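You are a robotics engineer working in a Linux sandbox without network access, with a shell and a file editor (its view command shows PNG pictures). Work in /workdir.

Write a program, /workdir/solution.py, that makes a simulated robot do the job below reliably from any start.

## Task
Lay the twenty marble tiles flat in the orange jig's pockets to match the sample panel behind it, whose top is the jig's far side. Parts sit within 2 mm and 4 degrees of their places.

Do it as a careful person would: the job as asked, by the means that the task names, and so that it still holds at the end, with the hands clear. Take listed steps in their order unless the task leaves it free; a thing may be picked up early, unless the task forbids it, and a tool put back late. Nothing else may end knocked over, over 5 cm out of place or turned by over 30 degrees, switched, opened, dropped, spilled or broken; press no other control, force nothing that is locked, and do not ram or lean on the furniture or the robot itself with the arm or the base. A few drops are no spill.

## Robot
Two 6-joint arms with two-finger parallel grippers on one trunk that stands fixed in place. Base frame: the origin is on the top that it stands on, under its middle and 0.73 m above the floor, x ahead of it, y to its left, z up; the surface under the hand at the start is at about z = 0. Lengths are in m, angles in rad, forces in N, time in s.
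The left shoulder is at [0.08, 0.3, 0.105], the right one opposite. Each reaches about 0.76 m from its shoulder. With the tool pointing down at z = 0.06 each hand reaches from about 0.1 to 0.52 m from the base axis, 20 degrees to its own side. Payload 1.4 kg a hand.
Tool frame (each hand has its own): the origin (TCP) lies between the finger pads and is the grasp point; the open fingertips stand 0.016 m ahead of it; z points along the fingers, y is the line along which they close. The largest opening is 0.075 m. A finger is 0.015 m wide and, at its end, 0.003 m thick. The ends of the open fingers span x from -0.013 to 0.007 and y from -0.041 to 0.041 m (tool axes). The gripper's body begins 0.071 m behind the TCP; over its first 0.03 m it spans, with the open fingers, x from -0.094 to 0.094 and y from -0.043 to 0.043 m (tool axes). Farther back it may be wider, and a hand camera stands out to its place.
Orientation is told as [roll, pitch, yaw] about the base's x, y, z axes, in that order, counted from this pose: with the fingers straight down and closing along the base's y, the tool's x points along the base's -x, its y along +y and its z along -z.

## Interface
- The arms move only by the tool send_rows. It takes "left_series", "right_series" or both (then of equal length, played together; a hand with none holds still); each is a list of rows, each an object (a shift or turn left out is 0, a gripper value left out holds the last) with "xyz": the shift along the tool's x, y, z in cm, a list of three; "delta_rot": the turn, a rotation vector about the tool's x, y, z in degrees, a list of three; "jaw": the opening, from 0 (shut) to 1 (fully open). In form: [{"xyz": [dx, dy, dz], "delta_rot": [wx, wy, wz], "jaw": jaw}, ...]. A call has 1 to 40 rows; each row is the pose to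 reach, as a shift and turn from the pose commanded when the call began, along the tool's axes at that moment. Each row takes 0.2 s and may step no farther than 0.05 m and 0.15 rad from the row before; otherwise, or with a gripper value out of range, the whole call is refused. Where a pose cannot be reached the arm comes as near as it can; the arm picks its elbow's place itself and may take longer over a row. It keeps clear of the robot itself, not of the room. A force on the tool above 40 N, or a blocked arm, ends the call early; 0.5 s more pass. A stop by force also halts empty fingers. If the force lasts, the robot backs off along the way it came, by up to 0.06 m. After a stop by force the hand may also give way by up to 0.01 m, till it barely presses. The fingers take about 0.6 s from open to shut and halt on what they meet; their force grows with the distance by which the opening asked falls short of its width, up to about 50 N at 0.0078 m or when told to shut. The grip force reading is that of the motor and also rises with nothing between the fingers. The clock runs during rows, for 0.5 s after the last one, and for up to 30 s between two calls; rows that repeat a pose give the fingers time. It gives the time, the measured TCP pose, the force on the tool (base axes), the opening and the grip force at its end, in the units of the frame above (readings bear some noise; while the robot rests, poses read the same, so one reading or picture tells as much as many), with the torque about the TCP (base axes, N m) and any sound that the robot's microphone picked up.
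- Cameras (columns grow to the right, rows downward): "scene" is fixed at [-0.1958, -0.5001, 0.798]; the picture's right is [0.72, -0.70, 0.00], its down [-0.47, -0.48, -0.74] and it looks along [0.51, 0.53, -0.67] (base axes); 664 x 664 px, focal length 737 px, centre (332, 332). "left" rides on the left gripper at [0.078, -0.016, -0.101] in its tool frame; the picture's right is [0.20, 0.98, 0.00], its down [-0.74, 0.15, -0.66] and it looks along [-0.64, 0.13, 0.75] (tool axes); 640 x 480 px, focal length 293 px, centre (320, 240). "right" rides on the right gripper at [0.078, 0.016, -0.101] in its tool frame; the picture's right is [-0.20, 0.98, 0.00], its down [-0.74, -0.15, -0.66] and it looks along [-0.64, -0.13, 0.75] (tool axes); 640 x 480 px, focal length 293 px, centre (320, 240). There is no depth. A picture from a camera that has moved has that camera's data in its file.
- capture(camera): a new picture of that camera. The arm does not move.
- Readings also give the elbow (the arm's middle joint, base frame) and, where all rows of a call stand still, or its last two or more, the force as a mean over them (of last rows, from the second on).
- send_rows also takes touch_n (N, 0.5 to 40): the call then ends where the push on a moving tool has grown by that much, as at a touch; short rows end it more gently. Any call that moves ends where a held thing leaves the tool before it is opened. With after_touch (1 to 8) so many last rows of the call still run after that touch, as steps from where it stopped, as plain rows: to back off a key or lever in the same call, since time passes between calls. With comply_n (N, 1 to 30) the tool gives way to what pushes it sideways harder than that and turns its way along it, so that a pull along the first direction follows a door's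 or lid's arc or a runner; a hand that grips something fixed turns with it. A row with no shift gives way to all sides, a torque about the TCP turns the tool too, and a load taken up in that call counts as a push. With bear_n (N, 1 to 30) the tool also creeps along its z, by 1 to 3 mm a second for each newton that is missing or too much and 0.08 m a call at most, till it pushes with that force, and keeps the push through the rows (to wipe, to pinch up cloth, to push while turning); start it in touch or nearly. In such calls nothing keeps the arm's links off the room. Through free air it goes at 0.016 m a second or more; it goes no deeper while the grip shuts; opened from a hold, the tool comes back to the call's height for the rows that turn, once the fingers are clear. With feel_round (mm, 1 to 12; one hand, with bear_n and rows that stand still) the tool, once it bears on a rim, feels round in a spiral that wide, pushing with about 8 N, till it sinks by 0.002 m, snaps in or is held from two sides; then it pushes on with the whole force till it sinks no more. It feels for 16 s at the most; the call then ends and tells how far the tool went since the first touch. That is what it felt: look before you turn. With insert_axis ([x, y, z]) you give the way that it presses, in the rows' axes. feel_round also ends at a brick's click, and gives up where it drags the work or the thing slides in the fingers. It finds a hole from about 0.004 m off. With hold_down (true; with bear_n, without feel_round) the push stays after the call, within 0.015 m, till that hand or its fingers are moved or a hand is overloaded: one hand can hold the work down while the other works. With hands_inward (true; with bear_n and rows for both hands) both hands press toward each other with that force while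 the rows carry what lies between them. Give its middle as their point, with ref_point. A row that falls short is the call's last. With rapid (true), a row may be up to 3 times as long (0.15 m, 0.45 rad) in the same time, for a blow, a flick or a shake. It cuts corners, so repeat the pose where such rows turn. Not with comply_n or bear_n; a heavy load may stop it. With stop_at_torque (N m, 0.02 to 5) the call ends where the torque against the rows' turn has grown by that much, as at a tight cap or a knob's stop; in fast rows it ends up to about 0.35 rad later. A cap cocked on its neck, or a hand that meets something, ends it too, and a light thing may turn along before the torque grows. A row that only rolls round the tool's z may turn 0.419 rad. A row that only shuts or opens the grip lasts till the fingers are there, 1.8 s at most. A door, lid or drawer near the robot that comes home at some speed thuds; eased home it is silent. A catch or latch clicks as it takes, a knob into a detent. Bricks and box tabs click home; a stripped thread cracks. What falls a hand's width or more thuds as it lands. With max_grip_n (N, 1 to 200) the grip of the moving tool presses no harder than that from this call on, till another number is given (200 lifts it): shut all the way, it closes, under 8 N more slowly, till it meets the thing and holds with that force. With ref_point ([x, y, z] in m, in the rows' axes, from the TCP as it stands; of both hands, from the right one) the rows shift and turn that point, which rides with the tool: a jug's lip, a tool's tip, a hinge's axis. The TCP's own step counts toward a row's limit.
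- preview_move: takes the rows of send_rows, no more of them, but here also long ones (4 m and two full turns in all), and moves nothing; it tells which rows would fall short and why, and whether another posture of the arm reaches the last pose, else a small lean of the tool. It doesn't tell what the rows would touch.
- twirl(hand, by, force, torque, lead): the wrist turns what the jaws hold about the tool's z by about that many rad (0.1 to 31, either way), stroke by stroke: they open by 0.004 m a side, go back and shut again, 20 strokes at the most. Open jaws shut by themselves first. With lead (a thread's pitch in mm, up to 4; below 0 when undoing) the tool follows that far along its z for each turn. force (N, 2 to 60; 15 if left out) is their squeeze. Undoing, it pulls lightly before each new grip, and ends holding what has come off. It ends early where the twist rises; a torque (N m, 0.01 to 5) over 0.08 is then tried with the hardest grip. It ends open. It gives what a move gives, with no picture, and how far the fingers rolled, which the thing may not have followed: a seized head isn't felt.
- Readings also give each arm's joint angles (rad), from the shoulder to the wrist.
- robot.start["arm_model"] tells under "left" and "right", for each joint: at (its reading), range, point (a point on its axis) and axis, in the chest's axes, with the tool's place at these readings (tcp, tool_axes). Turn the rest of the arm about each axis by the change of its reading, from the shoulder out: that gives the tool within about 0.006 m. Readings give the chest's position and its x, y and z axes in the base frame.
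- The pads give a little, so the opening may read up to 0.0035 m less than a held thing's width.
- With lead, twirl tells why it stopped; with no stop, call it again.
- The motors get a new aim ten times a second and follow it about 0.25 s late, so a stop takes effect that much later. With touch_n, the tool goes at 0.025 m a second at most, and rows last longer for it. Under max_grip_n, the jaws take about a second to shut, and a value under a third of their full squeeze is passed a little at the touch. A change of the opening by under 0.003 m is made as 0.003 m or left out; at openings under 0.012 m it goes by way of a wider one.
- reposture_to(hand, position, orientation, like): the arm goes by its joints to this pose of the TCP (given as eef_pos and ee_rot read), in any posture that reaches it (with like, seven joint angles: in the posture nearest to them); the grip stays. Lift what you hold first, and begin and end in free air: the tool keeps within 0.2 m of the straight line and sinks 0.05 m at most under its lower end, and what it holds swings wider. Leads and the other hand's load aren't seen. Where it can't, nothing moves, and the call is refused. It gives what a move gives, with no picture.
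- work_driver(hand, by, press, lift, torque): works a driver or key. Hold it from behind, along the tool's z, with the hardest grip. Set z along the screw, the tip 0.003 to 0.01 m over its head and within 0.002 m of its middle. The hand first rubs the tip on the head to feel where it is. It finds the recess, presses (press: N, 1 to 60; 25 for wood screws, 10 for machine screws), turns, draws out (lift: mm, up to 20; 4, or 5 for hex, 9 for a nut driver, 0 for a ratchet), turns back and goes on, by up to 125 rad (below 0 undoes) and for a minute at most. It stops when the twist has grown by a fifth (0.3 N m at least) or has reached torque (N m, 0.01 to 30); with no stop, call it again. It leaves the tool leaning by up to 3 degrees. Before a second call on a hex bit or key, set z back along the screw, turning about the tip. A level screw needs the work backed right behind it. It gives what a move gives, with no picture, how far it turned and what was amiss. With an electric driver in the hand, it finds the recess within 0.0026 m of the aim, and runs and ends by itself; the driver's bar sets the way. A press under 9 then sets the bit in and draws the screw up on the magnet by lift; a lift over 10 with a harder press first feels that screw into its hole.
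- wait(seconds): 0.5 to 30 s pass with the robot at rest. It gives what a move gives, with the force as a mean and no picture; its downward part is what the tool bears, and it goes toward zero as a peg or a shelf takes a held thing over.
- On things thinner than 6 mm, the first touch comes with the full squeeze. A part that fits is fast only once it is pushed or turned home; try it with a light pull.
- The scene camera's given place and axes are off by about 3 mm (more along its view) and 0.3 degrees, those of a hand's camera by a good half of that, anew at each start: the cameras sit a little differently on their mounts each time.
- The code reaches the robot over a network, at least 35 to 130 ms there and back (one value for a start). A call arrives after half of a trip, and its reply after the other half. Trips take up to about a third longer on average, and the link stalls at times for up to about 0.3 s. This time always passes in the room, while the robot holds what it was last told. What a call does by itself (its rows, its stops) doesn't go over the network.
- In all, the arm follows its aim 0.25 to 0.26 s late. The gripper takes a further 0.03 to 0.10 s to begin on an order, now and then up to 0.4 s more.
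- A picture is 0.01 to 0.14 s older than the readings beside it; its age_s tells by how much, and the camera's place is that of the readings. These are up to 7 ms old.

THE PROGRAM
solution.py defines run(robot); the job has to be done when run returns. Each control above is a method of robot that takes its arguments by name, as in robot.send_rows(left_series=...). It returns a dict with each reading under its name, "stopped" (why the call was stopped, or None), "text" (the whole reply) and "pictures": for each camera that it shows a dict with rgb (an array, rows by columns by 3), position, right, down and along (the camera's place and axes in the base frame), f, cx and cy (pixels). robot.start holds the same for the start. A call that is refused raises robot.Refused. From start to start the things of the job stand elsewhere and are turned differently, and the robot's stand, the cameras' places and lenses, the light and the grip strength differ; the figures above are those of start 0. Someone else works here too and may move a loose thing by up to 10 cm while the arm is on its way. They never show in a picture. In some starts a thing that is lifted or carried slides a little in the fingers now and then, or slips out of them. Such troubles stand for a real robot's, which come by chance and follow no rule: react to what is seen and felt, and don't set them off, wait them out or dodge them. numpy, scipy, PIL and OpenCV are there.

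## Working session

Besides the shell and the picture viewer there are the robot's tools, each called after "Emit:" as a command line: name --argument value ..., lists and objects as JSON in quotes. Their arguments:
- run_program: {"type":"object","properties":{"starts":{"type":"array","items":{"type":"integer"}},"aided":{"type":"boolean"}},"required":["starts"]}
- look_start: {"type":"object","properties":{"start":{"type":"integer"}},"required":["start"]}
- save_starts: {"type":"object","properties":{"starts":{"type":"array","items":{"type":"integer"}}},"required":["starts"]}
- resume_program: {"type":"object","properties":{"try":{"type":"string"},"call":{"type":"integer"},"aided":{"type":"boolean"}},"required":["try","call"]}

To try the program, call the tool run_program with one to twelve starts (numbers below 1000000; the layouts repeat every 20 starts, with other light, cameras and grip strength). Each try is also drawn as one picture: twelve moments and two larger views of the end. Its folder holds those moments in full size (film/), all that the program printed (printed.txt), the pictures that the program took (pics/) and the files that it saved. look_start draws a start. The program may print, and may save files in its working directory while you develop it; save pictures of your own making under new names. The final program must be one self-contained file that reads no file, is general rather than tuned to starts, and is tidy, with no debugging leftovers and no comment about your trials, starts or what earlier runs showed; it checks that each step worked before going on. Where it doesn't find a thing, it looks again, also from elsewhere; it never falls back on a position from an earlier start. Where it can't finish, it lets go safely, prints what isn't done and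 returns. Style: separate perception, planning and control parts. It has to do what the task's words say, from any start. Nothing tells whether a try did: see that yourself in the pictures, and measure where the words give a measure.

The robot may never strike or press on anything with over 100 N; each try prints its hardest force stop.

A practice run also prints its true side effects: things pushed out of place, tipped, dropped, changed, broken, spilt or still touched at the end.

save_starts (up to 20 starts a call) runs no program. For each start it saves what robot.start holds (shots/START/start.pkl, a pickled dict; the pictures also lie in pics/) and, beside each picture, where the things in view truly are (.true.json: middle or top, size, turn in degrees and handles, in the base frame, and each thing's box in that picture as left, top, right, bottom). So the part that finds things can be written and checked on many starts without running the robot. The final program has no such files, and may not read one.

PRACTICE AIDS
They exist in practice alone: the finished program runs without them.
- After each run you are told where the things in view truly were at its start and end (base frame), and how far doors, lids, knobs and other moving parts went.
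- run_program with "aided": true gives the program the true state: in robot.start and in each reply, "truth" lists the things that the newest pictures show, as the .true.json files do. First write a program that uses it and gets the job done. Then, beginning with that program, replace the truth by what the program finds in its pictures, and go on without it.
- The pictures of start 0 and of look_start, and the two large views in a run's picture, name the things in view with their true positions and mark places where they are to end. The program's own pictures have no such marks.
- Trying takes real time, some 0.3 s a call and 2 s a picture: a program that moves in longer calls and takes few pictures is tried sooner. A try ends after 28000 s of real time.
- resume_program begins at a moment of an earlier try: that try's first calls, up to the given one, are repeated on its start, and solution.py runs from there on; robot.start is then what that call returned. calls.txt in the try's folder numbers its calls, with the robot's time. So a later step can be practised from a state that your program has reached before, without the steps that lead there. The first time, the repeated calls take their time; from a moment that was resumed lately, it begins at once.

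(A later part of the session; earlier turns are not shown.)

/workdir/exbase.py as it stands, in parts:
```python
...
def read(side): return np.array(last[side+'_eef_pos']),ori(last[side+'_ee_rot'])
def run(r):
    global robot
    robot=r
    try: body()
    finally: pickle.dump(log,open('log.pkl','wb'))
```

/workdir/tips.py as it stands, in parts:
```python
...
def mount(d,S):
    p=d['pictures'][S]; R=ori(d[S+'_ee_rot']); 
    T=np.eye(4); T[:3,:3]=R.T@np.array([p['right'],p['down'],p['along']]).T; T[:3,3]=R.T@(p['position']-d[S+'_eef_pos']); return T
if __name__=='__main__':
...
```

```bash
mkdir -p /workdir/parts; cd /workdir/parts; cat > a_head.py <<'E'
"""Lay twenty marble tiles in the jig's pockets so that they match the sample panel.

The file has four parts: geometry, perception, planning and control; run() ties them together.
Lengths are in m and angles in rad. Poses are 4 x 4 matrices in the robot's base frame.
"""
import copy
import itertools

import cv2
import numpy as np
from scipy.spatial.transform import Rotation

# ======================================================================================
# Geometry
# ======================================================================================

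MM = 0.001
DEG = np.pi / 180
TOOL_DOWN = np.diag([-1.0, 1.0, -1.0])

PITCH = 30 * MM
TILE_HEIGHT = 15 * MM
LONG = (57 * MM, 27 * MM, TILE_HEIGHT)
SQUARE = (27 * MM, 27 * MM, TILE_HEIGHT)
TILE_SIZES = {"white": LONG, "green": LONG, "red": SQUARE, "yellow": SQUARE}

FLOOR = 4 * MM
RIB_TOP = 8 * MM
PLATE = np.array([[-100, -100], [110, -100], [110, 100], [-100, 100]]) * MM

# Pockets as (row, column, rows, columns); row 0 is the far side, column 0 the left one.
PINWHEEL = [(0, 0, 2, 1), (0, 1, 1, 2), (1, 2, 2, 1), (2, 0, 1, 2), (1, 1, 1, 1)]
POCKETS = [(r + top, c + left, h, w) for top in (0, 3) for left in (0, 3) for r, c, h, w in PINWHEEL]

TIP = 15.5 * MM
TIP_HALF_WIDTH = 6 * MM
MAX_OPENING = 75 * MM


def turn(vector):
    return Rotation.from_rotvec(vector).as_matrix()


def turn_z(angle):
    return turn([0, 0, angle])


def make_pose(rotation=np.eye(3), position=(0, 0, 0)):
    pose = np.eye(4)
    pose[:3, :3], pose[:3, 3] = rotation, position
    return pose


def inverse(pose):
    return make_pose(pose[:3, :3].T, -pose[:3, :3].T @ pose[:3, 3])


def apply(pose, points):
    return np.asarray(points) @ pose[:3, :3].T + pose[:3, 3]


def nudge(pose, step):
    """The pose shifted by step[:3] and turned about its own origin by step[3:]."""
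    return make_pose(turn(step[3:]) @ pose[:3, :3], pose[:3, 3] + step[:3])


def difference(goal, pose):
    """The step that nudges pose onto goal."""
    rotation = Rotation.from_matrix(goal[:3, :3] @ pose[:3, :3].T)
    return np.r_[goal[:3, 3] - pose[:3, 3], rotation.as_rotvec()]


def raised(pose, height):
    return nudge(pose, np.array([0, 0, height, 0, 0, 0]))


def yaw_of(pose):
    return np.arctan2(pose[1, 0], pose[0, 0])


def wrap(angle, period=2 * np.pi):
    return (angle + period / 2) % period - period / 2


def spread(*sigmas):
    """A covariance with these standard deviations."""
    return np.diag(np.square(sigmas))


def flat_spread(shift, yaw):
    """The covariance of a thing that is known to lie flat."""
    return spread(shift, shift, 0.03 * MM, 0.03 * DEG, 0.03 * DEG, yaw)


class Tile:
    """A tile: its colour, the pose of its middle (x along its length) and how well that is known."""

    def __init__(self, colour, pose, covariance):
        self.colour, self.pose, self.covariance = colour, pose, covariance
        self.half = np.array(TILE_SIZES[colour]) / 2
        self.support = 0.0
        self.seen = 0.0

    @property
    def xy(self):
        return self.pose[:2, 3]

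    @property
    def symmetry(self):
        return np.pi / 2 if self.half[0] == self.half[1] else np.pi

    def corners(self):
        return apply(self.pose, np.array(list(itertools.product((-1, 1), repeat=3))) * self.half)

    def distance(self, points):
        """Distance of points from the tile's surface, below zero inside it."""
        beyond = np.abs(apply(inverse(self.pose), points)) - self.half
        return np.linalg.norm(np.maximum(beyond, 0), axis=-1) + np.minimum(beyond.max(-1), 0)


def pocket_pose(jig, pocket):
    """The pose of a tile that lies in this pocket."""
    row, column, rows, columns = pocket
    middle = [(3 - row - rows / 2) * PITCH, (3 - column - columns / 2) * PITCH, FLOOR + TILE_HEIGHT / 2]
    return jig @ make_pose(turn_z(np.pi / 2 if columns > rows else 0), middle)


def rib_segments():
    """The middle lines of the ribs' tops in the jig's frame, cell by cell."""
    ends = set()
    for row, column, rows, columns in POCKETS:
        for r in range(row, row + rows):
            ends |= {((r, c), (r + 1, c)) for c in (column, column + columns)}
        for c in range(column, column + columns):
            ends |= {((r, c), (r, c + 1)) for r in (row, row + rows)}
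    flat = (3 - np.array(sorted(ends))) * PITCH
    return np.concatenate([flat, np.full((len(flat), 2, 1), RIB_TOP)], axis=2)


RIBS = rib_segments()


def finger_sections(opening, side):
    """Cross-sections of one finger in the tool's frame, from its tip upward."""
    levels = [(15.6, -5.8, 6.6, 2.6, 2.6), (-11, -27.5, 6.8, 7.5, 5), (-48, -58, 8, 29, 12), (-71, -75, 10, 33, 20)]
    sections = np.array([[[far, 0, z], [near, 0, z], [near, thick, z], [far, thin, z]]
                         for z, far, near, thick, thin in levels]) * MM
    return (sections + [0, opening / 2, 0]) * [1, side, 1]

E
cat > b_percept.py <<'E'

# ======================================================================================
# Perception
# ======================================================================================

HAND_BODY_ROW = 350
FINGER_OUTLINE = np.array([[6.7, 6.6, -7], [6.6, 2.56, 15.6], [5.7, 0.05, 15.5], [-5.8, 0, 15.2], [-21.5, 0.6, -3.9]]) * MM


def stated_pose(picture):
    """The camera's pose as the picture states it: x right, y down, z along the view."""
    left, _, right = np.linalg.svd(np.array([picture["right"], picture["down"], picture["along"]]).T)
    return make_pose(left @ right, picture["position"])


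class View:
    """A picture, the pose of its camera and the pixels that the robot's own hand covers."""

    def __init__(self, picture, pose, covariance):
        self.rgb = cv2.GaussianBlur(np.asarray(picture["rgb"], np.float32), (0, 0), 0.55)
        self.focal = picture["f"]
        self.centre = np.array([picture["cx"], picture["cy"]]) - 0.5
        self.pose, self.covariance = pose, covariance
        self.clear = np.ones(self.rgb.shape[:2], np.float32)
        self.clear[:3], self.clear[-3:], self.clear[:, :3], self.clear[:, -3:] = 0, 0, 0, 0
        self._colours = None

    @property
    def eye(self):
        return self.pose[:3, 3]

    def pixels(self, local):
        return self.focal * local[..., :2] / np.maximum(local[..., 2:], 1e-3) + self.centre

    def project(self, points):
        return self.pixels(apply(inverse(self.pose), points))

    def on_plane(self, pixels, height):
        """Where the rays through these pixels meet a level plane; far away if they never do."""
        flat = (np.asarray(pixels) - self.centre) / self.focal
        rays = np.concatenate([flat, np.ones_like(flat[..., :1])], -1) @ self.pose[:3, :3].T
        return self.eye + rays * (height - self.eye[2]) / np.minimum(rays[..., 2:], -1e-3)

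    def cover_hand(self, mount, opening):
        for side in (-1, 1):
            sections = self.pixels(apply(inverse(mount), finger_sections(opening, side)))
            for lower, upper in zip(sections, sections[1:]):
                hull = cv2.convexHull(np.round(np.r_[lower, upper]).astype(np.int32))
                cv2.fillConvexPoly(self.clear, hull, 0)
                cv2.polylines(self.clear, [hull], True, 0, 7)
        self.clear[HAND_BODY_ROW:] = 0

    def is_clear(self, pixels):
        return sample(self.clear, pixels) > 0.99

    @property
    def colours(self):
        if self._colours is None:
            self._colours = classify_colours(self)
        return self._colours


def sample(image, pixels):
    """The image's values at these pixels, zero outside it."""
    flat = np.clip(pixels, -9, 9999).reshape(-1, 2).astype(np.float32)
    padded = np.zeros((len(flat) // 512 + 1, 512, 2), np.float32)
    padded.reshape(-1, 2)[:len(flat)] = flat
    values = cv2.remap(image, padded, None, cv2.INTER_LINEAR)
    return values.reshape((-1,) + image.shape[2:])[:len(flat)].reshape(pixels.shape[:-1] + image.shape[2:])


def ramp(value, low, high):
    return np.clip((value - low) / (high - low), 0, 1).astype(np.float32)


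def classify_colours(view):
    """How much each pixel looks like each material, judged against the bench's wood."""
    log = np.log(cv2.GaussianBlur(view.rgb, (0, 0), 0.8) + 4)
    red, yellow, light = log[..., 0] - log[..., 1], log[..., 1] - log[..., 2], log.mean(2)
    rows, columns = np.mgrid[:red.shape[0]:4, :red.shape[1]:4]
    ground = view.on_plane(np.stack([columns, rows], -1), 0)
    near = (np.abs(ground[..., 0] - 0.32) < 0.32) & (np.abs(ground[..., 1]) < 0.6) & (view.clear[::4, ::4] > 0)
    tints = np.stack([red, yellow, light], -1)[::4, ::4]
    woody = near & (np.abs(tints[..., 0] - 0.18) < 0.12) & (np.abs(tints[..., 1] - 0.15) < 0.17)
    wood = np.median(tints[woody], axis=0) if woody.sum() > 150 else np.array([0.18, 0.14, np.median(light)])
    red, yellow, light = red - wood[0], yellow - wood[1], light - wood[2]
    crimson = 0.85 * (red - 0.2) - yellow
    return {
        "green": ramp(-red, 0.17, 0.27) * ramp(yellow, -0.09, -0.03),
        "yellow": ramp(yellow - np.maximum(red, 0), 0.16, 0.3),
        "red": ramp(red, 0.18, 0.28) * ramp(crimson, 0.07, 0.15),
        "white": ramp(-red - yellow + 0.2 * np.maximum(light, 0), 0.08, 0.15) * ramp(light, -0.35, -0.05)
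        * ramp(red, -0.27, -0.2),
        "orange": ramp(red, 0.1, 0.2) * ramp(crimson, 0.15, 0.07) * ramp(yellow - red, 0.2, 0.1),
        "wood": ramp(np.hypot(red, yellow * 0.8), 0.11, 0.07),
    }


# ---- Edges ---------------------------------------------------------------------------

def points_along(view, starts, ends, spacing=4.0, margin=3.5):
    """Points on segments, evenly spaced in the picture; also their directions and segments' numbers."""
    lengths = np.minimum(np.linalg.norm(view.project(ends) - view.project(starts), axis=1), 400)
    counts = np.maximum(((lengths - 2 * margin) / spacing + 1).astype(int), 0)
    index = np.repeat(np.arange(len(starts)), counts)
    rank = np.arange(len(index)) - np.repeat(np.cumsum(counts) - counts, counts)
    share = 0.5 + (rank - (counts[index] - 1) / 2) * spacing / lengths[index]
    directions = (ends - starts)[index]
    return starts[index] + directions * share[:, None], directions, index


def image_normals(view, points, directions, outward):
    """The points' pixels, and the edge's normals there that point the way of outward."""
    pixels = view.project(points)
    along = view.project(points + directions * 1e-3) - pixels
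    normals = along[:, ::-1] * [-1, 1] / np.linalg.norm(along, axis=1, keepdims=True)
    side = np.sum((view.project(points + outward * 1e-4) - pixels) * normals, axis=1)
    return pixels, normals * np.where(side < 0, -1, 1)[:, None]


PROFILE_STEP = 0.5
PROFILE_PAD = 4


def profiles(view, pixels, normals, radius):
    """Colours across an edge, averaged along it, and the offsets at which they were taken."""
    reach = int(np.ceil(radius / PROFILE_STEP)) + PROFILE_PAD + 1
    offsets = np.arange(-reach, reach + 1) * PROFILE_STEP
    across = pixels[:, None] + normals[:, None] * offsets[:, None]
    along = normals[:, ::-1] * [-1, 1]
    grid = across[:, :, None] + along[:, None, None] * np.arange(-2, 3)[:, None]
    return sample(view.rgb, grid).mean(2), offsets[PROFILE_PAD:-PROFILE_PAD]


def shifted(profile, steps):
    return profile[:, PROFILE_PAD + steps:profile.shape[1] - PROFILE_PAD + steps]


def best_peak(response, weight, offsets, radius):
    """The offset and strength of each response's best peak."""
    before, here, after = response[:, :-2], response[:, 1:-1], response[:, 2:]
    strength = np.where((here >= before) & (here > after), here * weight[:, 1:-1], 0)
    best = np.argmax(strength * np.exp(-0.5 * (offsets[1:-1] / radius) ** 2), axis=1)
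    at = np.arange(len(best)), best
    fraction = 0.5 * (before[at] - after[at]) / np.minimum(before[at] - 2 * here[at] + after[at], -1e-6)
    return offsets[1:-1][best] + PROFILE_STEP * np.clip(fraction, -1, 1), strength[at]


def find_steps(view, pixels, normals, inside, radius):
    """Where the colour leaves that of the face inside the edge."""
    profile, offsets = profiles(view, pixels, normals, radius)
    response = np.linalg.norm(shifted(profile, 1) - shifted(profile, -1), axis=2)
    unlike = np.linalg.norm(profile - inside[:, None], axis=2) + 4
    inner, outer = shifted(unlike, -3), shifted(unlike, 3)
    offset, strength = best_peak(response, ramp(outer / (inner + outer), 0.35, 0.7), offsets, radius)
    return offset, ramp(strength, 2.5, 9)


def find_ridges(view, pixels, normals, radius):
    """Where a rib's light top runs; normals point away from its visible flank."""
    profile, offsets = profiles(view, pixels, normals, radius)
    grey = profile.mean(2)
    response = shifted(grey, 0) - (shifted(grey, -3) + shifted(grey, 3)) / 2
    warm = ramp(np.log((shifted(profile, 0)[..., 0] + 4) / (shifted(profile, 0)[..., 2] + 4)), 0.15, 0.3)
    offset, strength = best_peak(response, warm * (shifted(grey, 0) > shifted(grey, -3) - 3), offsets, radius)
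    return offset, ramp(strength, 2.5, 9)


def hidden_by(view, points, tiles, margin=0.7 * MM):
    """Which points lie behind one of these tiles."""
    hidden = np.zeros(len(points), bool)
    for tile in tiles:
        back = inverse(tile.pose)
        eye = apply(back, view.eye)
        rays = apply(back, points) - eye + 1e-12
        first, second = (-tile.half - margin - eye) / rays, (tile.half + margin - eye) / rays
        enter, leave = np.minimum(first, second).max(1), np.maximum(first, second).min(1)
        hidden |= (enter < leave) & (enter < 1) & (leave > 0)
    return hidden


def face_colour(view, tile, normal, others):
    """The middling colour of what shows of a tile's face, or None."""
    first, second = np.eye(3)[normal == 0]
    grid = np.linspace(-0.75, 0.75, 6)
    points = apply(tile.pose, np.array([normal + a * first + b * second for a in grid for b in grid]) * tile.half)
    pixels = view.project(points)
    shown = view.is_clear(pixels) & ~hidden_by(view, points, others, 0)
    return np.median(sample(view.rgb, pixels[shown]), axis=0) if shown.sum() >= 3 else None


def tile_edges(view, tile, others, top_only):
    """The edges of a tile that can be measured: their ends, outward ways and the colours inside."""
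    eye = apply(inverse(tile.pose), view.eye)
    up, sides = np.eye(3)[2], [np.array(n, float) for n in ((1, 0, 0), (0, 1, 0), (-1, 0, 0), (0, -1, 0))]
    facing = [eye @ n > np.abs(n) @ tile.half for n in sides]
    top = face_colour(view, tile, up, others)
    edges = []
    for k, side in enumerate(sides):
        ahead = sides[(k + 1) % 4]
        rim = view.project(apply(tile.pose, np.array([side + up, side + up + ahead * 0.1, side - up]) * tile.half))
        along, down = rim[1] - rim[0], rim[2] - rim[0]
        if facing[k] and abs(along[0] * down[1] - along[1] * down[0]) < 3 * np.linalg.norm(along):
            continue
        if top is not None:
            edges.append((side + up - ahead, side + up + ahead, side, top))
        colour = face_colour(view, tile, side, others) if facing[k] else None
        if colour is None:
            continue
        if not top_only:
            edges.append((side - up - ahead, side - up + ahead, -up, colour))
        for way, neighbour in ((ahead, (k + 1) % 4), (-ahead, (k - 1) % 4)):
            if not facing[neighbour]:
                edges.append((side + way + up, side + way - up * (0.2 if top_only else 1), way, colour))
    if not edges:
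        return None
    starts, ends, outward, inside = (np.array(part) for part in zip(*edges))
    return apply(tile.pose, starts * tile.half), apply(tile.pose, ends * tile.half), outward @ tile.pose[:3, :3].T, inside


def measure_tile(view, tile, others, top_only, radius):
    """Edge points of a tile, the pixels where they were found, their normals and weights."""
    edges = tile_edges(view, tile, others, top_only)
    if edges is None:
        return None
    starts, ends, outward, inside = edges
    points, directions, index = points_along(view, starts, ends)
    pixels, normals = image_normals(view, points, directions, outward[index])
    keep = view.is_clear(pixels) & ~hidden_by(view, points, others)
    if keep.sum() < 3:
        return None
    offset, weight = find_steps(view, pixels[keep], normals[keep], inside[index][keep], radius)
    return points[keep], pixels[keep] + normals[keep] * offset[:, None], normals[keep], weight


def measure_ribs(view, jig, tiles, radius):
    points, directions, _ = points_along(view, apply(jig, RIBS[:, 0]), apply(jig, RIBS[:, 1]), 6.0, 6.0)
    pixels, normals = image_normals(view, points, directions, np.array([0, 0, 1.0]))
    keep = view.is_clear(pixels) & ~hidden_by(view, points, tiles, 2.2 * MM)
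    if keep.sum() < 3:
        return None
    offset, weight = find_ridges(view, pixels[keep], normals[keep], radius)
    return points[keep], pixels[keep] + normals[keep] * offset[:, None], normals[keep], weight


# ---- Fitting -------------------------------------------------------------------------

EDGE_NOISE = 0.6


def edge_terms(view, points, found, normals):
    """Each edge's miss in pixels, and how it changes as its point moves."""
    local = apply(inverse(view.pose), points)
    miss = np.sum((view.pixels(local) - found) * normals, axis=1)
    slope = np.c_[normals, -np.sum(normals * local[:, :2], axis=1) / local[:, 2]] * view.focal / local[:, 2:]
    return miss, slope @ view.pose[:3, :3].T


def rigid_slopes(slope, points, origin):
    return np.c_[slope, np.cross(points - origin, slope)]


def fit(view, tiles=(), jig=None, held=None, radii=(5, 3, 1.5), blockers=()):
    """Refines the camera's pose and those of the tiles, all together, from the picture's edges.

    The tiles stand still in the world and a held one rides with the camera. Each pose comes with a
    covariance, which the fit updates. Each tile is told how many edge points showed and what share of
    them bore it out. Returns the number of rib points that bore the jig out.
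    """
    bodies = [view] + list(tiles) + ([held] if held else [])
    solids = bodies[1:] + list(blockers)
    priors = [np.linalg.inv(body.covariance) for body in bodies]
    begun = [body.pose for body in bodies]
    moved = np.zeros((len(bodies), 6))
    ribs_seen = 0
    for radius in radii:
        found = [measure_ribs(view, jig, solids, radius) if jig is not None else None]
        for tile in bodies[1:]:
            others = [other for other in solids if other is not tile and np.linalg.norm(other.xy - tile.xy) < 0.13]
            in_jig = tile is not held and jig is not None and over_jig(jig, tile.xy)
            found.append(measure_tile(view, tile, others, in_jig, radius))
        anchors = [np.eye(4)] + [inverse(body.pose) for body in bodies[1:]]
        for scale in (0.7 * radius, 0.45 * radius, 0.3 * radius):
            normal_matrix, gradient = np.zeros((6 * len(bodies),) * 2), np.zeros(6 * len(bodies))
            for k, (body, measured) in enumerate(zip(bodies, found)):
                own = np.arange(6 * k, 6 * k + 6)
                normal_matrix[np.ix_(own, own)] += priors[k]
                gradient[own] += priors[k] @ moved[k]
                if measured is None:
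                    body.seen, body.support = 0, 0.0
                    continue
                points, pixels, normals, weight = measured
                points = apply(body.pose @ anchors[k], points) if k else points
                miss, slope = edge_terms(view, points, pixels, normals)
                agree = (np.abs(miss) < 0.9) & (weight > 0.2)
                body.seen, body.support = len(miss), agree.mean()
                if k == 0:
                    ribs_seen, slopes = agree.sum(), -rigid_slopes(slope, points, view.eye)
                else:
                    slopes = rigid_slopes(slope, points, body.pose[:3, 3])
                    if body is not held:
                        slopes, own = np.c_[-rigid_slopes(slope, points, view.eye), slopes], np.r_[0:6, own]
                weighted = slopes.T * weight / (1 + (miss / scale) ** 2) / EDGE_NOISE ** 2
                normal_matrix[np.ix_(own, own)] += weighted @ slopes
                gradient[own] += weighted @ miss
            moved -= np.linalg.solve(normal_matrix, gradient).reshape(-1, 6)
            for body, start, step in zip(bodies, begun, moved):
                body.pose = nudge(start, step)
            if held:
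                held.pose = view.pose @ inverse(begun[0]) @ held.pose
    covariance = np.linalg.inv(normal_matrix)
    for k, body in enumerate(bodies):
        body.covariance = covariance[6 * k:6 * k + 6, 6 * k:6 * k + 6]
    return ribs_seen


def over_jig(jig, xy, margin=0.0):
    local = apply(inverse(jig), np.r_[xy, 0])[:2]
    return bool(np.all(local > PLATE.min(0) - margin) and np.all(local < PLATE.max(0) + margin))


def fit_mount(picture, mount, opening):
    """The camera's true pose on the hand, from the outline of the fingertips; None if they don't show well."""
    view = View(picture, mount, None)
    prior = np.linalg.inv(spread(2 * MM, 1.5 * MM, 2 * MM, 0.1 * DEG, 0.1 * DEG, 0.1 * DEG))
    outlines = [(FINGER_OUTLINE + [0, opening / 2, 0]) * [1, side, 1] for side in (-1, 1)]
    starts, ends = np.concatenate([o[:-1] for o in outlines]), np.concatenate([o[1:] for o in outlines])
    outward = np.array([[0, 1, 0], [0, 0, 1], [0, -1, 0], [0, -1, 0]] * 2) * np.repeat([[1, -1, 1], [1, 1, 1]], 4, axis=0)
    moved = np.zeros(6)
    for radius in (10, 7, 4, 2, 1.5):
        points, directions, index = points_along(view, starts, ends, 2.5, 1.8)
        pixels, normals = image_normals(view, points, directions, outward[index])
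        dark = np.median(sample(view.rgb, view.project(np.array([[0, s * (opening / 2 + MM), -5 * MM] for s in (-1, 1)]))), 0)
        offset, weight = find_steps(view, pixels, normals, np.tile(dark, (len(pixels), 1)), radius)
        for scale in (0.7 * radius, 0.45 * radius, 0.3 * radius):
            miss, slope = edge_terms(view, points, pixels + normals * offset[:, None], normals)
            slopes = -rigid_slopes(slope, points, view.eye)
            weighted = slopes.T * weight / (1 + (miss / scale) ** 2) / 0.4 ** 2
            moved -= np.linalg.solve(weighted @ slopes + prior, weighted @ miss + prior @ moved)
            view.pose = nudge(mount, moved)
    return view.pose, np.mean((np.abs(miss) < 0.5) & (weight > 0.3))


# ---- Finding things ------------------------------------------------------------------

def plan_view(view, image, middle, height, size, step):
    """The image redrawn from above on a level square; rows run along x and columns along y."""
    ticks = (np.arange(size) - size // 2) * step
    x, y = np.meshgrid(ticks + middle[0], ticks + middle[1], indexing="ij")
    return sample(image, view.project(np.stack([x, y, np.full_like(x, height)], -1)))


def drawn(polygon, size, step):
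    """The convex hull of points (x, y) drawn as a plan view about the origin."""
    canvas = np.zeros((size, size), np.uint8)
    corners = np.round((polygon[:, ::-1] / step + size // 2) * 16).astype(np.int32)
    cv2.fillConvexPoly(canvas, cv2.convexHull(corners), 1, shift=4)
    return canvas.astype(np.float32)


def match_tile(view, colour, image, middle, foot):
    """The level tile near middle whose outline best covers the colour, and a score up to 1."""
    step, height = 1.5 * MM, foot + TILE_HEIGHT / 2
    likeness = plan_view(view, image * view.clear, middle, height, 125, step)
    known = plan_view(view, view.clear, middle, height, 125, step)
    best = None, -1.0
    tile = Tile(colour, np.eye(4), flat_spread(2.5 * MM, 5 * DEG))
    for yaw in np.arange(0, tile.symmetry, 6 * DEG):
        tile.pose = make_pose(turn_z(yaw), [*middle, height])
        outline = view.on_plane(view.project(tile.corners()), height)[:, :2] - middle
        whole, top = drawn(outline, 81, step), drawn(outline[1::2], 81, step)
        ring = cv2.dilate(whole, np.ones((7, 7))) - whole
        inner = 0.55 * top + 0.45 * whole if colour == "white" else whole
        shown, filled, spilt = (cv2.matchTemplate(a, b / b.sum(), cv2.TM_CCORR)
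                                for a, b in ((known, inner), (likeness, inner), (likeness, ring)))
        score = (filled + 0.85 * (1 - shown)) - 0.7 * spilt - 3 * np.maximum(0.55 - shown, 0)
        at = np.unravel_index(score.argmax(), score.shape)
        if score[at] > best[1]:
            best = make_pose(turn_z(yaw), [*(middle + (np.array(at) - 22) * step), height]), score[at]
    tile.pose = best[0]
    return tile, best[1]


def silhouette(view, tile, grow=0):
    canvas = np.zeros(view.clear.shape, np.uint8)
    hull = cv2.convexHull(np.round(np.clip(view.project(tile.corners()), -2000, 2000)).astype(np.int32))
    cv2.fillConvexPoly(canvas, hull, 1)
    if grow:
        cv2.polylines(canvas, [hull], True, 1, 2 * grow + 1)
    return canvas > 0


def surround_share(view, tile, names):
    """The share of a band round the tile that shows one of these materials."""
    angles = np.linspace(0, 2 * np.pi, 40, endpoint=False)
    ring = np.c_[np.cos(angles), np.sin(angles), np.zeros(40)] * (tile.half * 1.25 + 12 * MM) - [0, 0, tile.half[2]]
    points = apply(tile.pose, ring)
    pixels = view.project(points)
    pixels = pixels[view.is_clear(pixels) & ~hidden_by(view, points, [tile], 2 * MM)]
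    return np.mean(np.max([sample(view.colours[name], pixels) for name in names], axis=0)) if len(pixels) else 0.0


def find_tiles(view, wanted, ignore=(), foot=0.0, colours=tuple(TILE_SIZES)):
    """Level tiles whose place wanted(xy) accepts, apart from those in ignore."""
    tiles = []
    for colour in colours:
        image = view.colours[colour] * view.clear
        for known in ignore:
            image[silhouette(view, known, 2)] = 0
        blobs = cv2.morphologyEx((image > 0.5).astype(np.uint8), cv2.MORPH_OPEN, np.ones((3, 3)))
        count, labels, stats, _ = cv2.connectedComponentsWithStats(blobs)
        for label in np.flatnonzero(stats[1:, cv2.CC_STAT_AREA] > 30) + 1:
            rest = labels == label
            for _ in range(3):
                depth = cv2.distanceTransform(rest.astype(np.uint8), cv2.DIST_L2, 3)
                core = np.argwhere(depth > 0.8 * depth.max())[:, ::-1]
                seed = core[np.argmin(np.linalg.norm(core - core.mean(0), axis=1))]
                middle = view.on_plane(seed, foot + TILE_HEIGHT / 2)
                if not wanted(middle[:2]) or np.linalg.norm(middle[:2] - view.eye[:2]) > 2.2 * (view.eye[2] - foot):
                    break
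                area = silhouette(view, Tile(colour, make_pose(position=middle), None)).sum()
                if not 0.3 * area < rest.sum() < 4 * area:
                    break
                tile, tile.match = match_tile(view, colour, image, middle[:2], foot)
                if tile.match < 0.5:
                    break
                tiles.append(tile)
                rest &= ~silhouette(view, tile, 2)
                if not rest.any():
                    break
    return tiles

E
cd /workdir; cat > dev.py <<'E'
import glob, json, pickle, sys, time
_src=''.join(open(f).read() for f in sorted(glob.glob('/workdir/parts/[a-y]_*.py')))
open('/workdir/v/all.py','w').write(_src)
exec(compile(_src,'/workdir/v/all.py','exec'))
np.set_printoptions(precision=2,suppress=True,linewidth=200)
def load(fn):
    p=json.load(open(fn[:-4]+'.json')); p={k:np.array(v) if isinstance(v,list) else v for k,v in p.items()}
    p['rgb']=cv2.imread(fn)[...,::-1].copy(); return p
def start(s): return pickle.load(open(f'/workdir/shots/{s}/start.pkl','rb'))
def truth(s): return json.load(open(f'/workdir/shots/{s}/pics/000_scene.true.json'))['things']
def nominal(S):
    s=1 if S=='left' else -1
    T=np.eye(4); R=np.array([[0.2030*s,-0.7386,-0.6429],[0.9792,0.1531*s,0.1332*s],[0,-0.6565,0.7543]])
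    U,_,V=np.linalg.svd(R); T[:3,:3]=U@V; T[:3,3]=[0.0776,-0.016*s,-0.1003]; return T
def canvas(view,k=1):
    im=np.clip(view.rgb[...,::-1],0,255).astype('u1')
    return cv2.resize(im,None,fx=k,fy=k,interpolation=cv2.INTER_CUBIC)
def draw_tile(im,view,t,k=1,col=(255,0,255)):
    c=(view.project(t.corners())+.5)*k-.5
    for i in range(8):
        for b in(1,2,4):
            if not i&b and (i&1 or b==1 or True):
                cv2.line(im,tuple(np.clip(c[i]*16,-1e5,1e5).astype(int)),tuple(np.clip(c[i|b]*16,-1e5,1e5).astype(int)),col if (i&1) else tuple(int(x*.6) for x in col),1,cv2.LINE_AA,4)
def draw_jig(im,view,jig,k=1,col=(255,255,0)):
    for s in RIBS:
        c=(view.project(apply(jig,s))+.5)*k-.5
        cv2.line(im,tuple(np.clip(c[0]*16,-1e5,1e5).astype(int)),tuple(np.clip(c[1]*16,-1e5,1e5).astype(int)),col,1,cv2.LINE_AA,4)
def labels(view):
    im=np.zeros(view.rgb.shape,'f4')
    for n,c in dict(green=(0,200,0),yellow=(0,255,255),red=(0,0,255),white=(255,255,255),orange=(0,130,255),wood=(90,60,40)).items():
        im+=view.colours[n][...,None]*np.array(c,'f4')
    return np.clip(im*(.3+.7*view.clear[...,None]),0,255).astype('u1')
def sheet(ims,n,fn='/workdir/v/a.png'):
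    ims=list(ims)
    while len(ims)%n: ims.append(np.zeros_like(ims[0]))
    cv2.imwrite(fn,np.vstack([np.hstack(ims[i:i+n]) for i in range(0,len(ims),n)]))
E
cat > t1.py <<'E'
from dev import *
ims=[]
for s in range(20):
    d=start(s)
    for S in('left','right'):
        p=d['pictures'][S]; m,q=fit_mount(p,nominal(S),.075)
        print(s,S,difference(m,nominal(S))*1000,round(q,2))
        v=View(p,stated_pose(p),None); v.cover_hand(m,.075)
        if (s+(S=='left'))%2==1:
            im=labels(v)[:370]; ims.append(cv2.resize(im,None,fx=.77,fy=.77,interpolation=cv2.INTER_AREA))
sheet(ims,4)
ims=[]
for n,w in(('015',.075),('018',.0267),('021',0.)):
    p=load(f'runs/003_start17/pics/{n}_left.png'); m,q=fit_mount(start(17)['pictures']['left'],nominal('left'),.075)
    v=View(p,stated_pose(p),None); v.cover_hand(m,w); im=canvas(v); im[v.clear==0]=im[v.clear==0]*.6+[100,0,0]; ims.append(im)
sheet(ims,3,'v/b.png')
E
python3 t1.py
```

```text
0 left [-0.33 -0.38  1.6  -0.9  -0.26  1.33] 0.8
0 right [ 3.23  1.14 -2.26 -0.93 -0.17  0.6 ] 0.77
1 left [ 2.07  1.48  0.85 -0.84 -0.23  0.75] 0.8
1 right [-1.44  1.42  1.66 -1.09 -0.76  0.85] 0.77
2 left [-2.4  -1.94  2.27 -1.47 -0.65  3.01] 0.78
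2 right [ 4.34  2.55 -3.58 -1.56 -0.34  0.79] 0.78
3 left [ 1.66 -0.34 -0.95 -0.53 -0.55  0.3 ] 0.86
3 right [ 0.13  0.31 -1.32  0.29 -0.61 -0.61] 0.73
4 left [ 0.37  2.35  3.37 -0.88 -0.47  0.15] 0.77
4 right [ 0.21 -0.49 -0.32 -1.37 -0.51  1.09] 0.73
5 left [-1.16  1.72  2.19 -0.16 -0.58  0.08] 0.78
5 right [-0.19  2.24  0.36  0.99 -0.42 -2.22] 0.8
6 left [-1.37 -1.66 -0.72  0.76 -0.77  0.17] 0.8
6 right [ 0.97 -1.07  2.11 -1.3  -0.11  1.6 ] 0.77
7 left [-2.67 -0.08  0.15 -0.35 -0.62  0.87] 0.69
7 right [-0.37  0.64  0.94 -1.84 -0.54  1.23] 0.74
8 left [-3.76  0.69  3.6  -0.91 -0.87  1.38] 0.7
8 right [ 2.86  0.62 -2.21 -1.64 -0.27  1.37] 0.78
9 left [-1.55  0.61  0.55 -0.45 -0.8   0.79] 0.81
9 right [-1.96 -1.3   2.92  0.47 -0.79 -0.33] 0.8
10 left [-0.11  1.89 -0.45 -0.25 -0.65  0.36] 0.78
10 right [ 2.39  1.62 -1.16 -1.3  -0.36  0.34] 0.73
11 left [ 0.68 -1.41  0.61 -0.62 -0.69  1.14] 0.76
11 right [ 0.09  0.52  0.33 -2.48 -0.25  1.84] 0.69
12 left [ 0.34  0.67 -1.97 -1.12 -0.57  0.85] 0.72
12 right [ 1.75 -1.91 -0.75 -0.66 -0.45  0.77] 0.73
13 left [ 3.11 -0.07 -2.84  0.11 -0.53  0.03] 0.77
13 right [-0.11  0.47 -2.77  0.09 -0.75 -0.91] 0.77
14 left [ 0.81 -1.06 -2.81  0.81 -0.7  -0.39] 0.81
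14 right [-2.7  -1.42  5.01 -2.97 -0.36  2.15] 0.81
15 left [ 1.75  0.23 -1.21 -0.65 -0.53  0.72] 0.82
15 right [ 0.29 -0.17 -0.07  0.04 -0.38 -0.75] 0.81
16 left [-0.03  1.1  -0.88 -1.13 -0.89  0.79] 0.67
16 right [-1.79  1.82  2.93 -0.95 -0.31  0.04] 0.82
17 left [ 0.68  0.19 -0.08 -1.36 -0.46  1.59] 0.87
17 right [-0.32  0.19 -0.28 -0.35 -0.23  0.  ] 0.77
18 left [ 2.04 -0.16 -3.35  1.44 -0.56 -1.08] 0.85
18 right [ 2.48 -0.05 -2.28 -0.42 -0.51  0.9 ] 0.7
19 left [-1.57  0.18  2.13 -0.75 -0.57  0.87] 0.78
19 right [-0.19  0.61  0.31  0.22 -0.58 -1.29] 0.82
```

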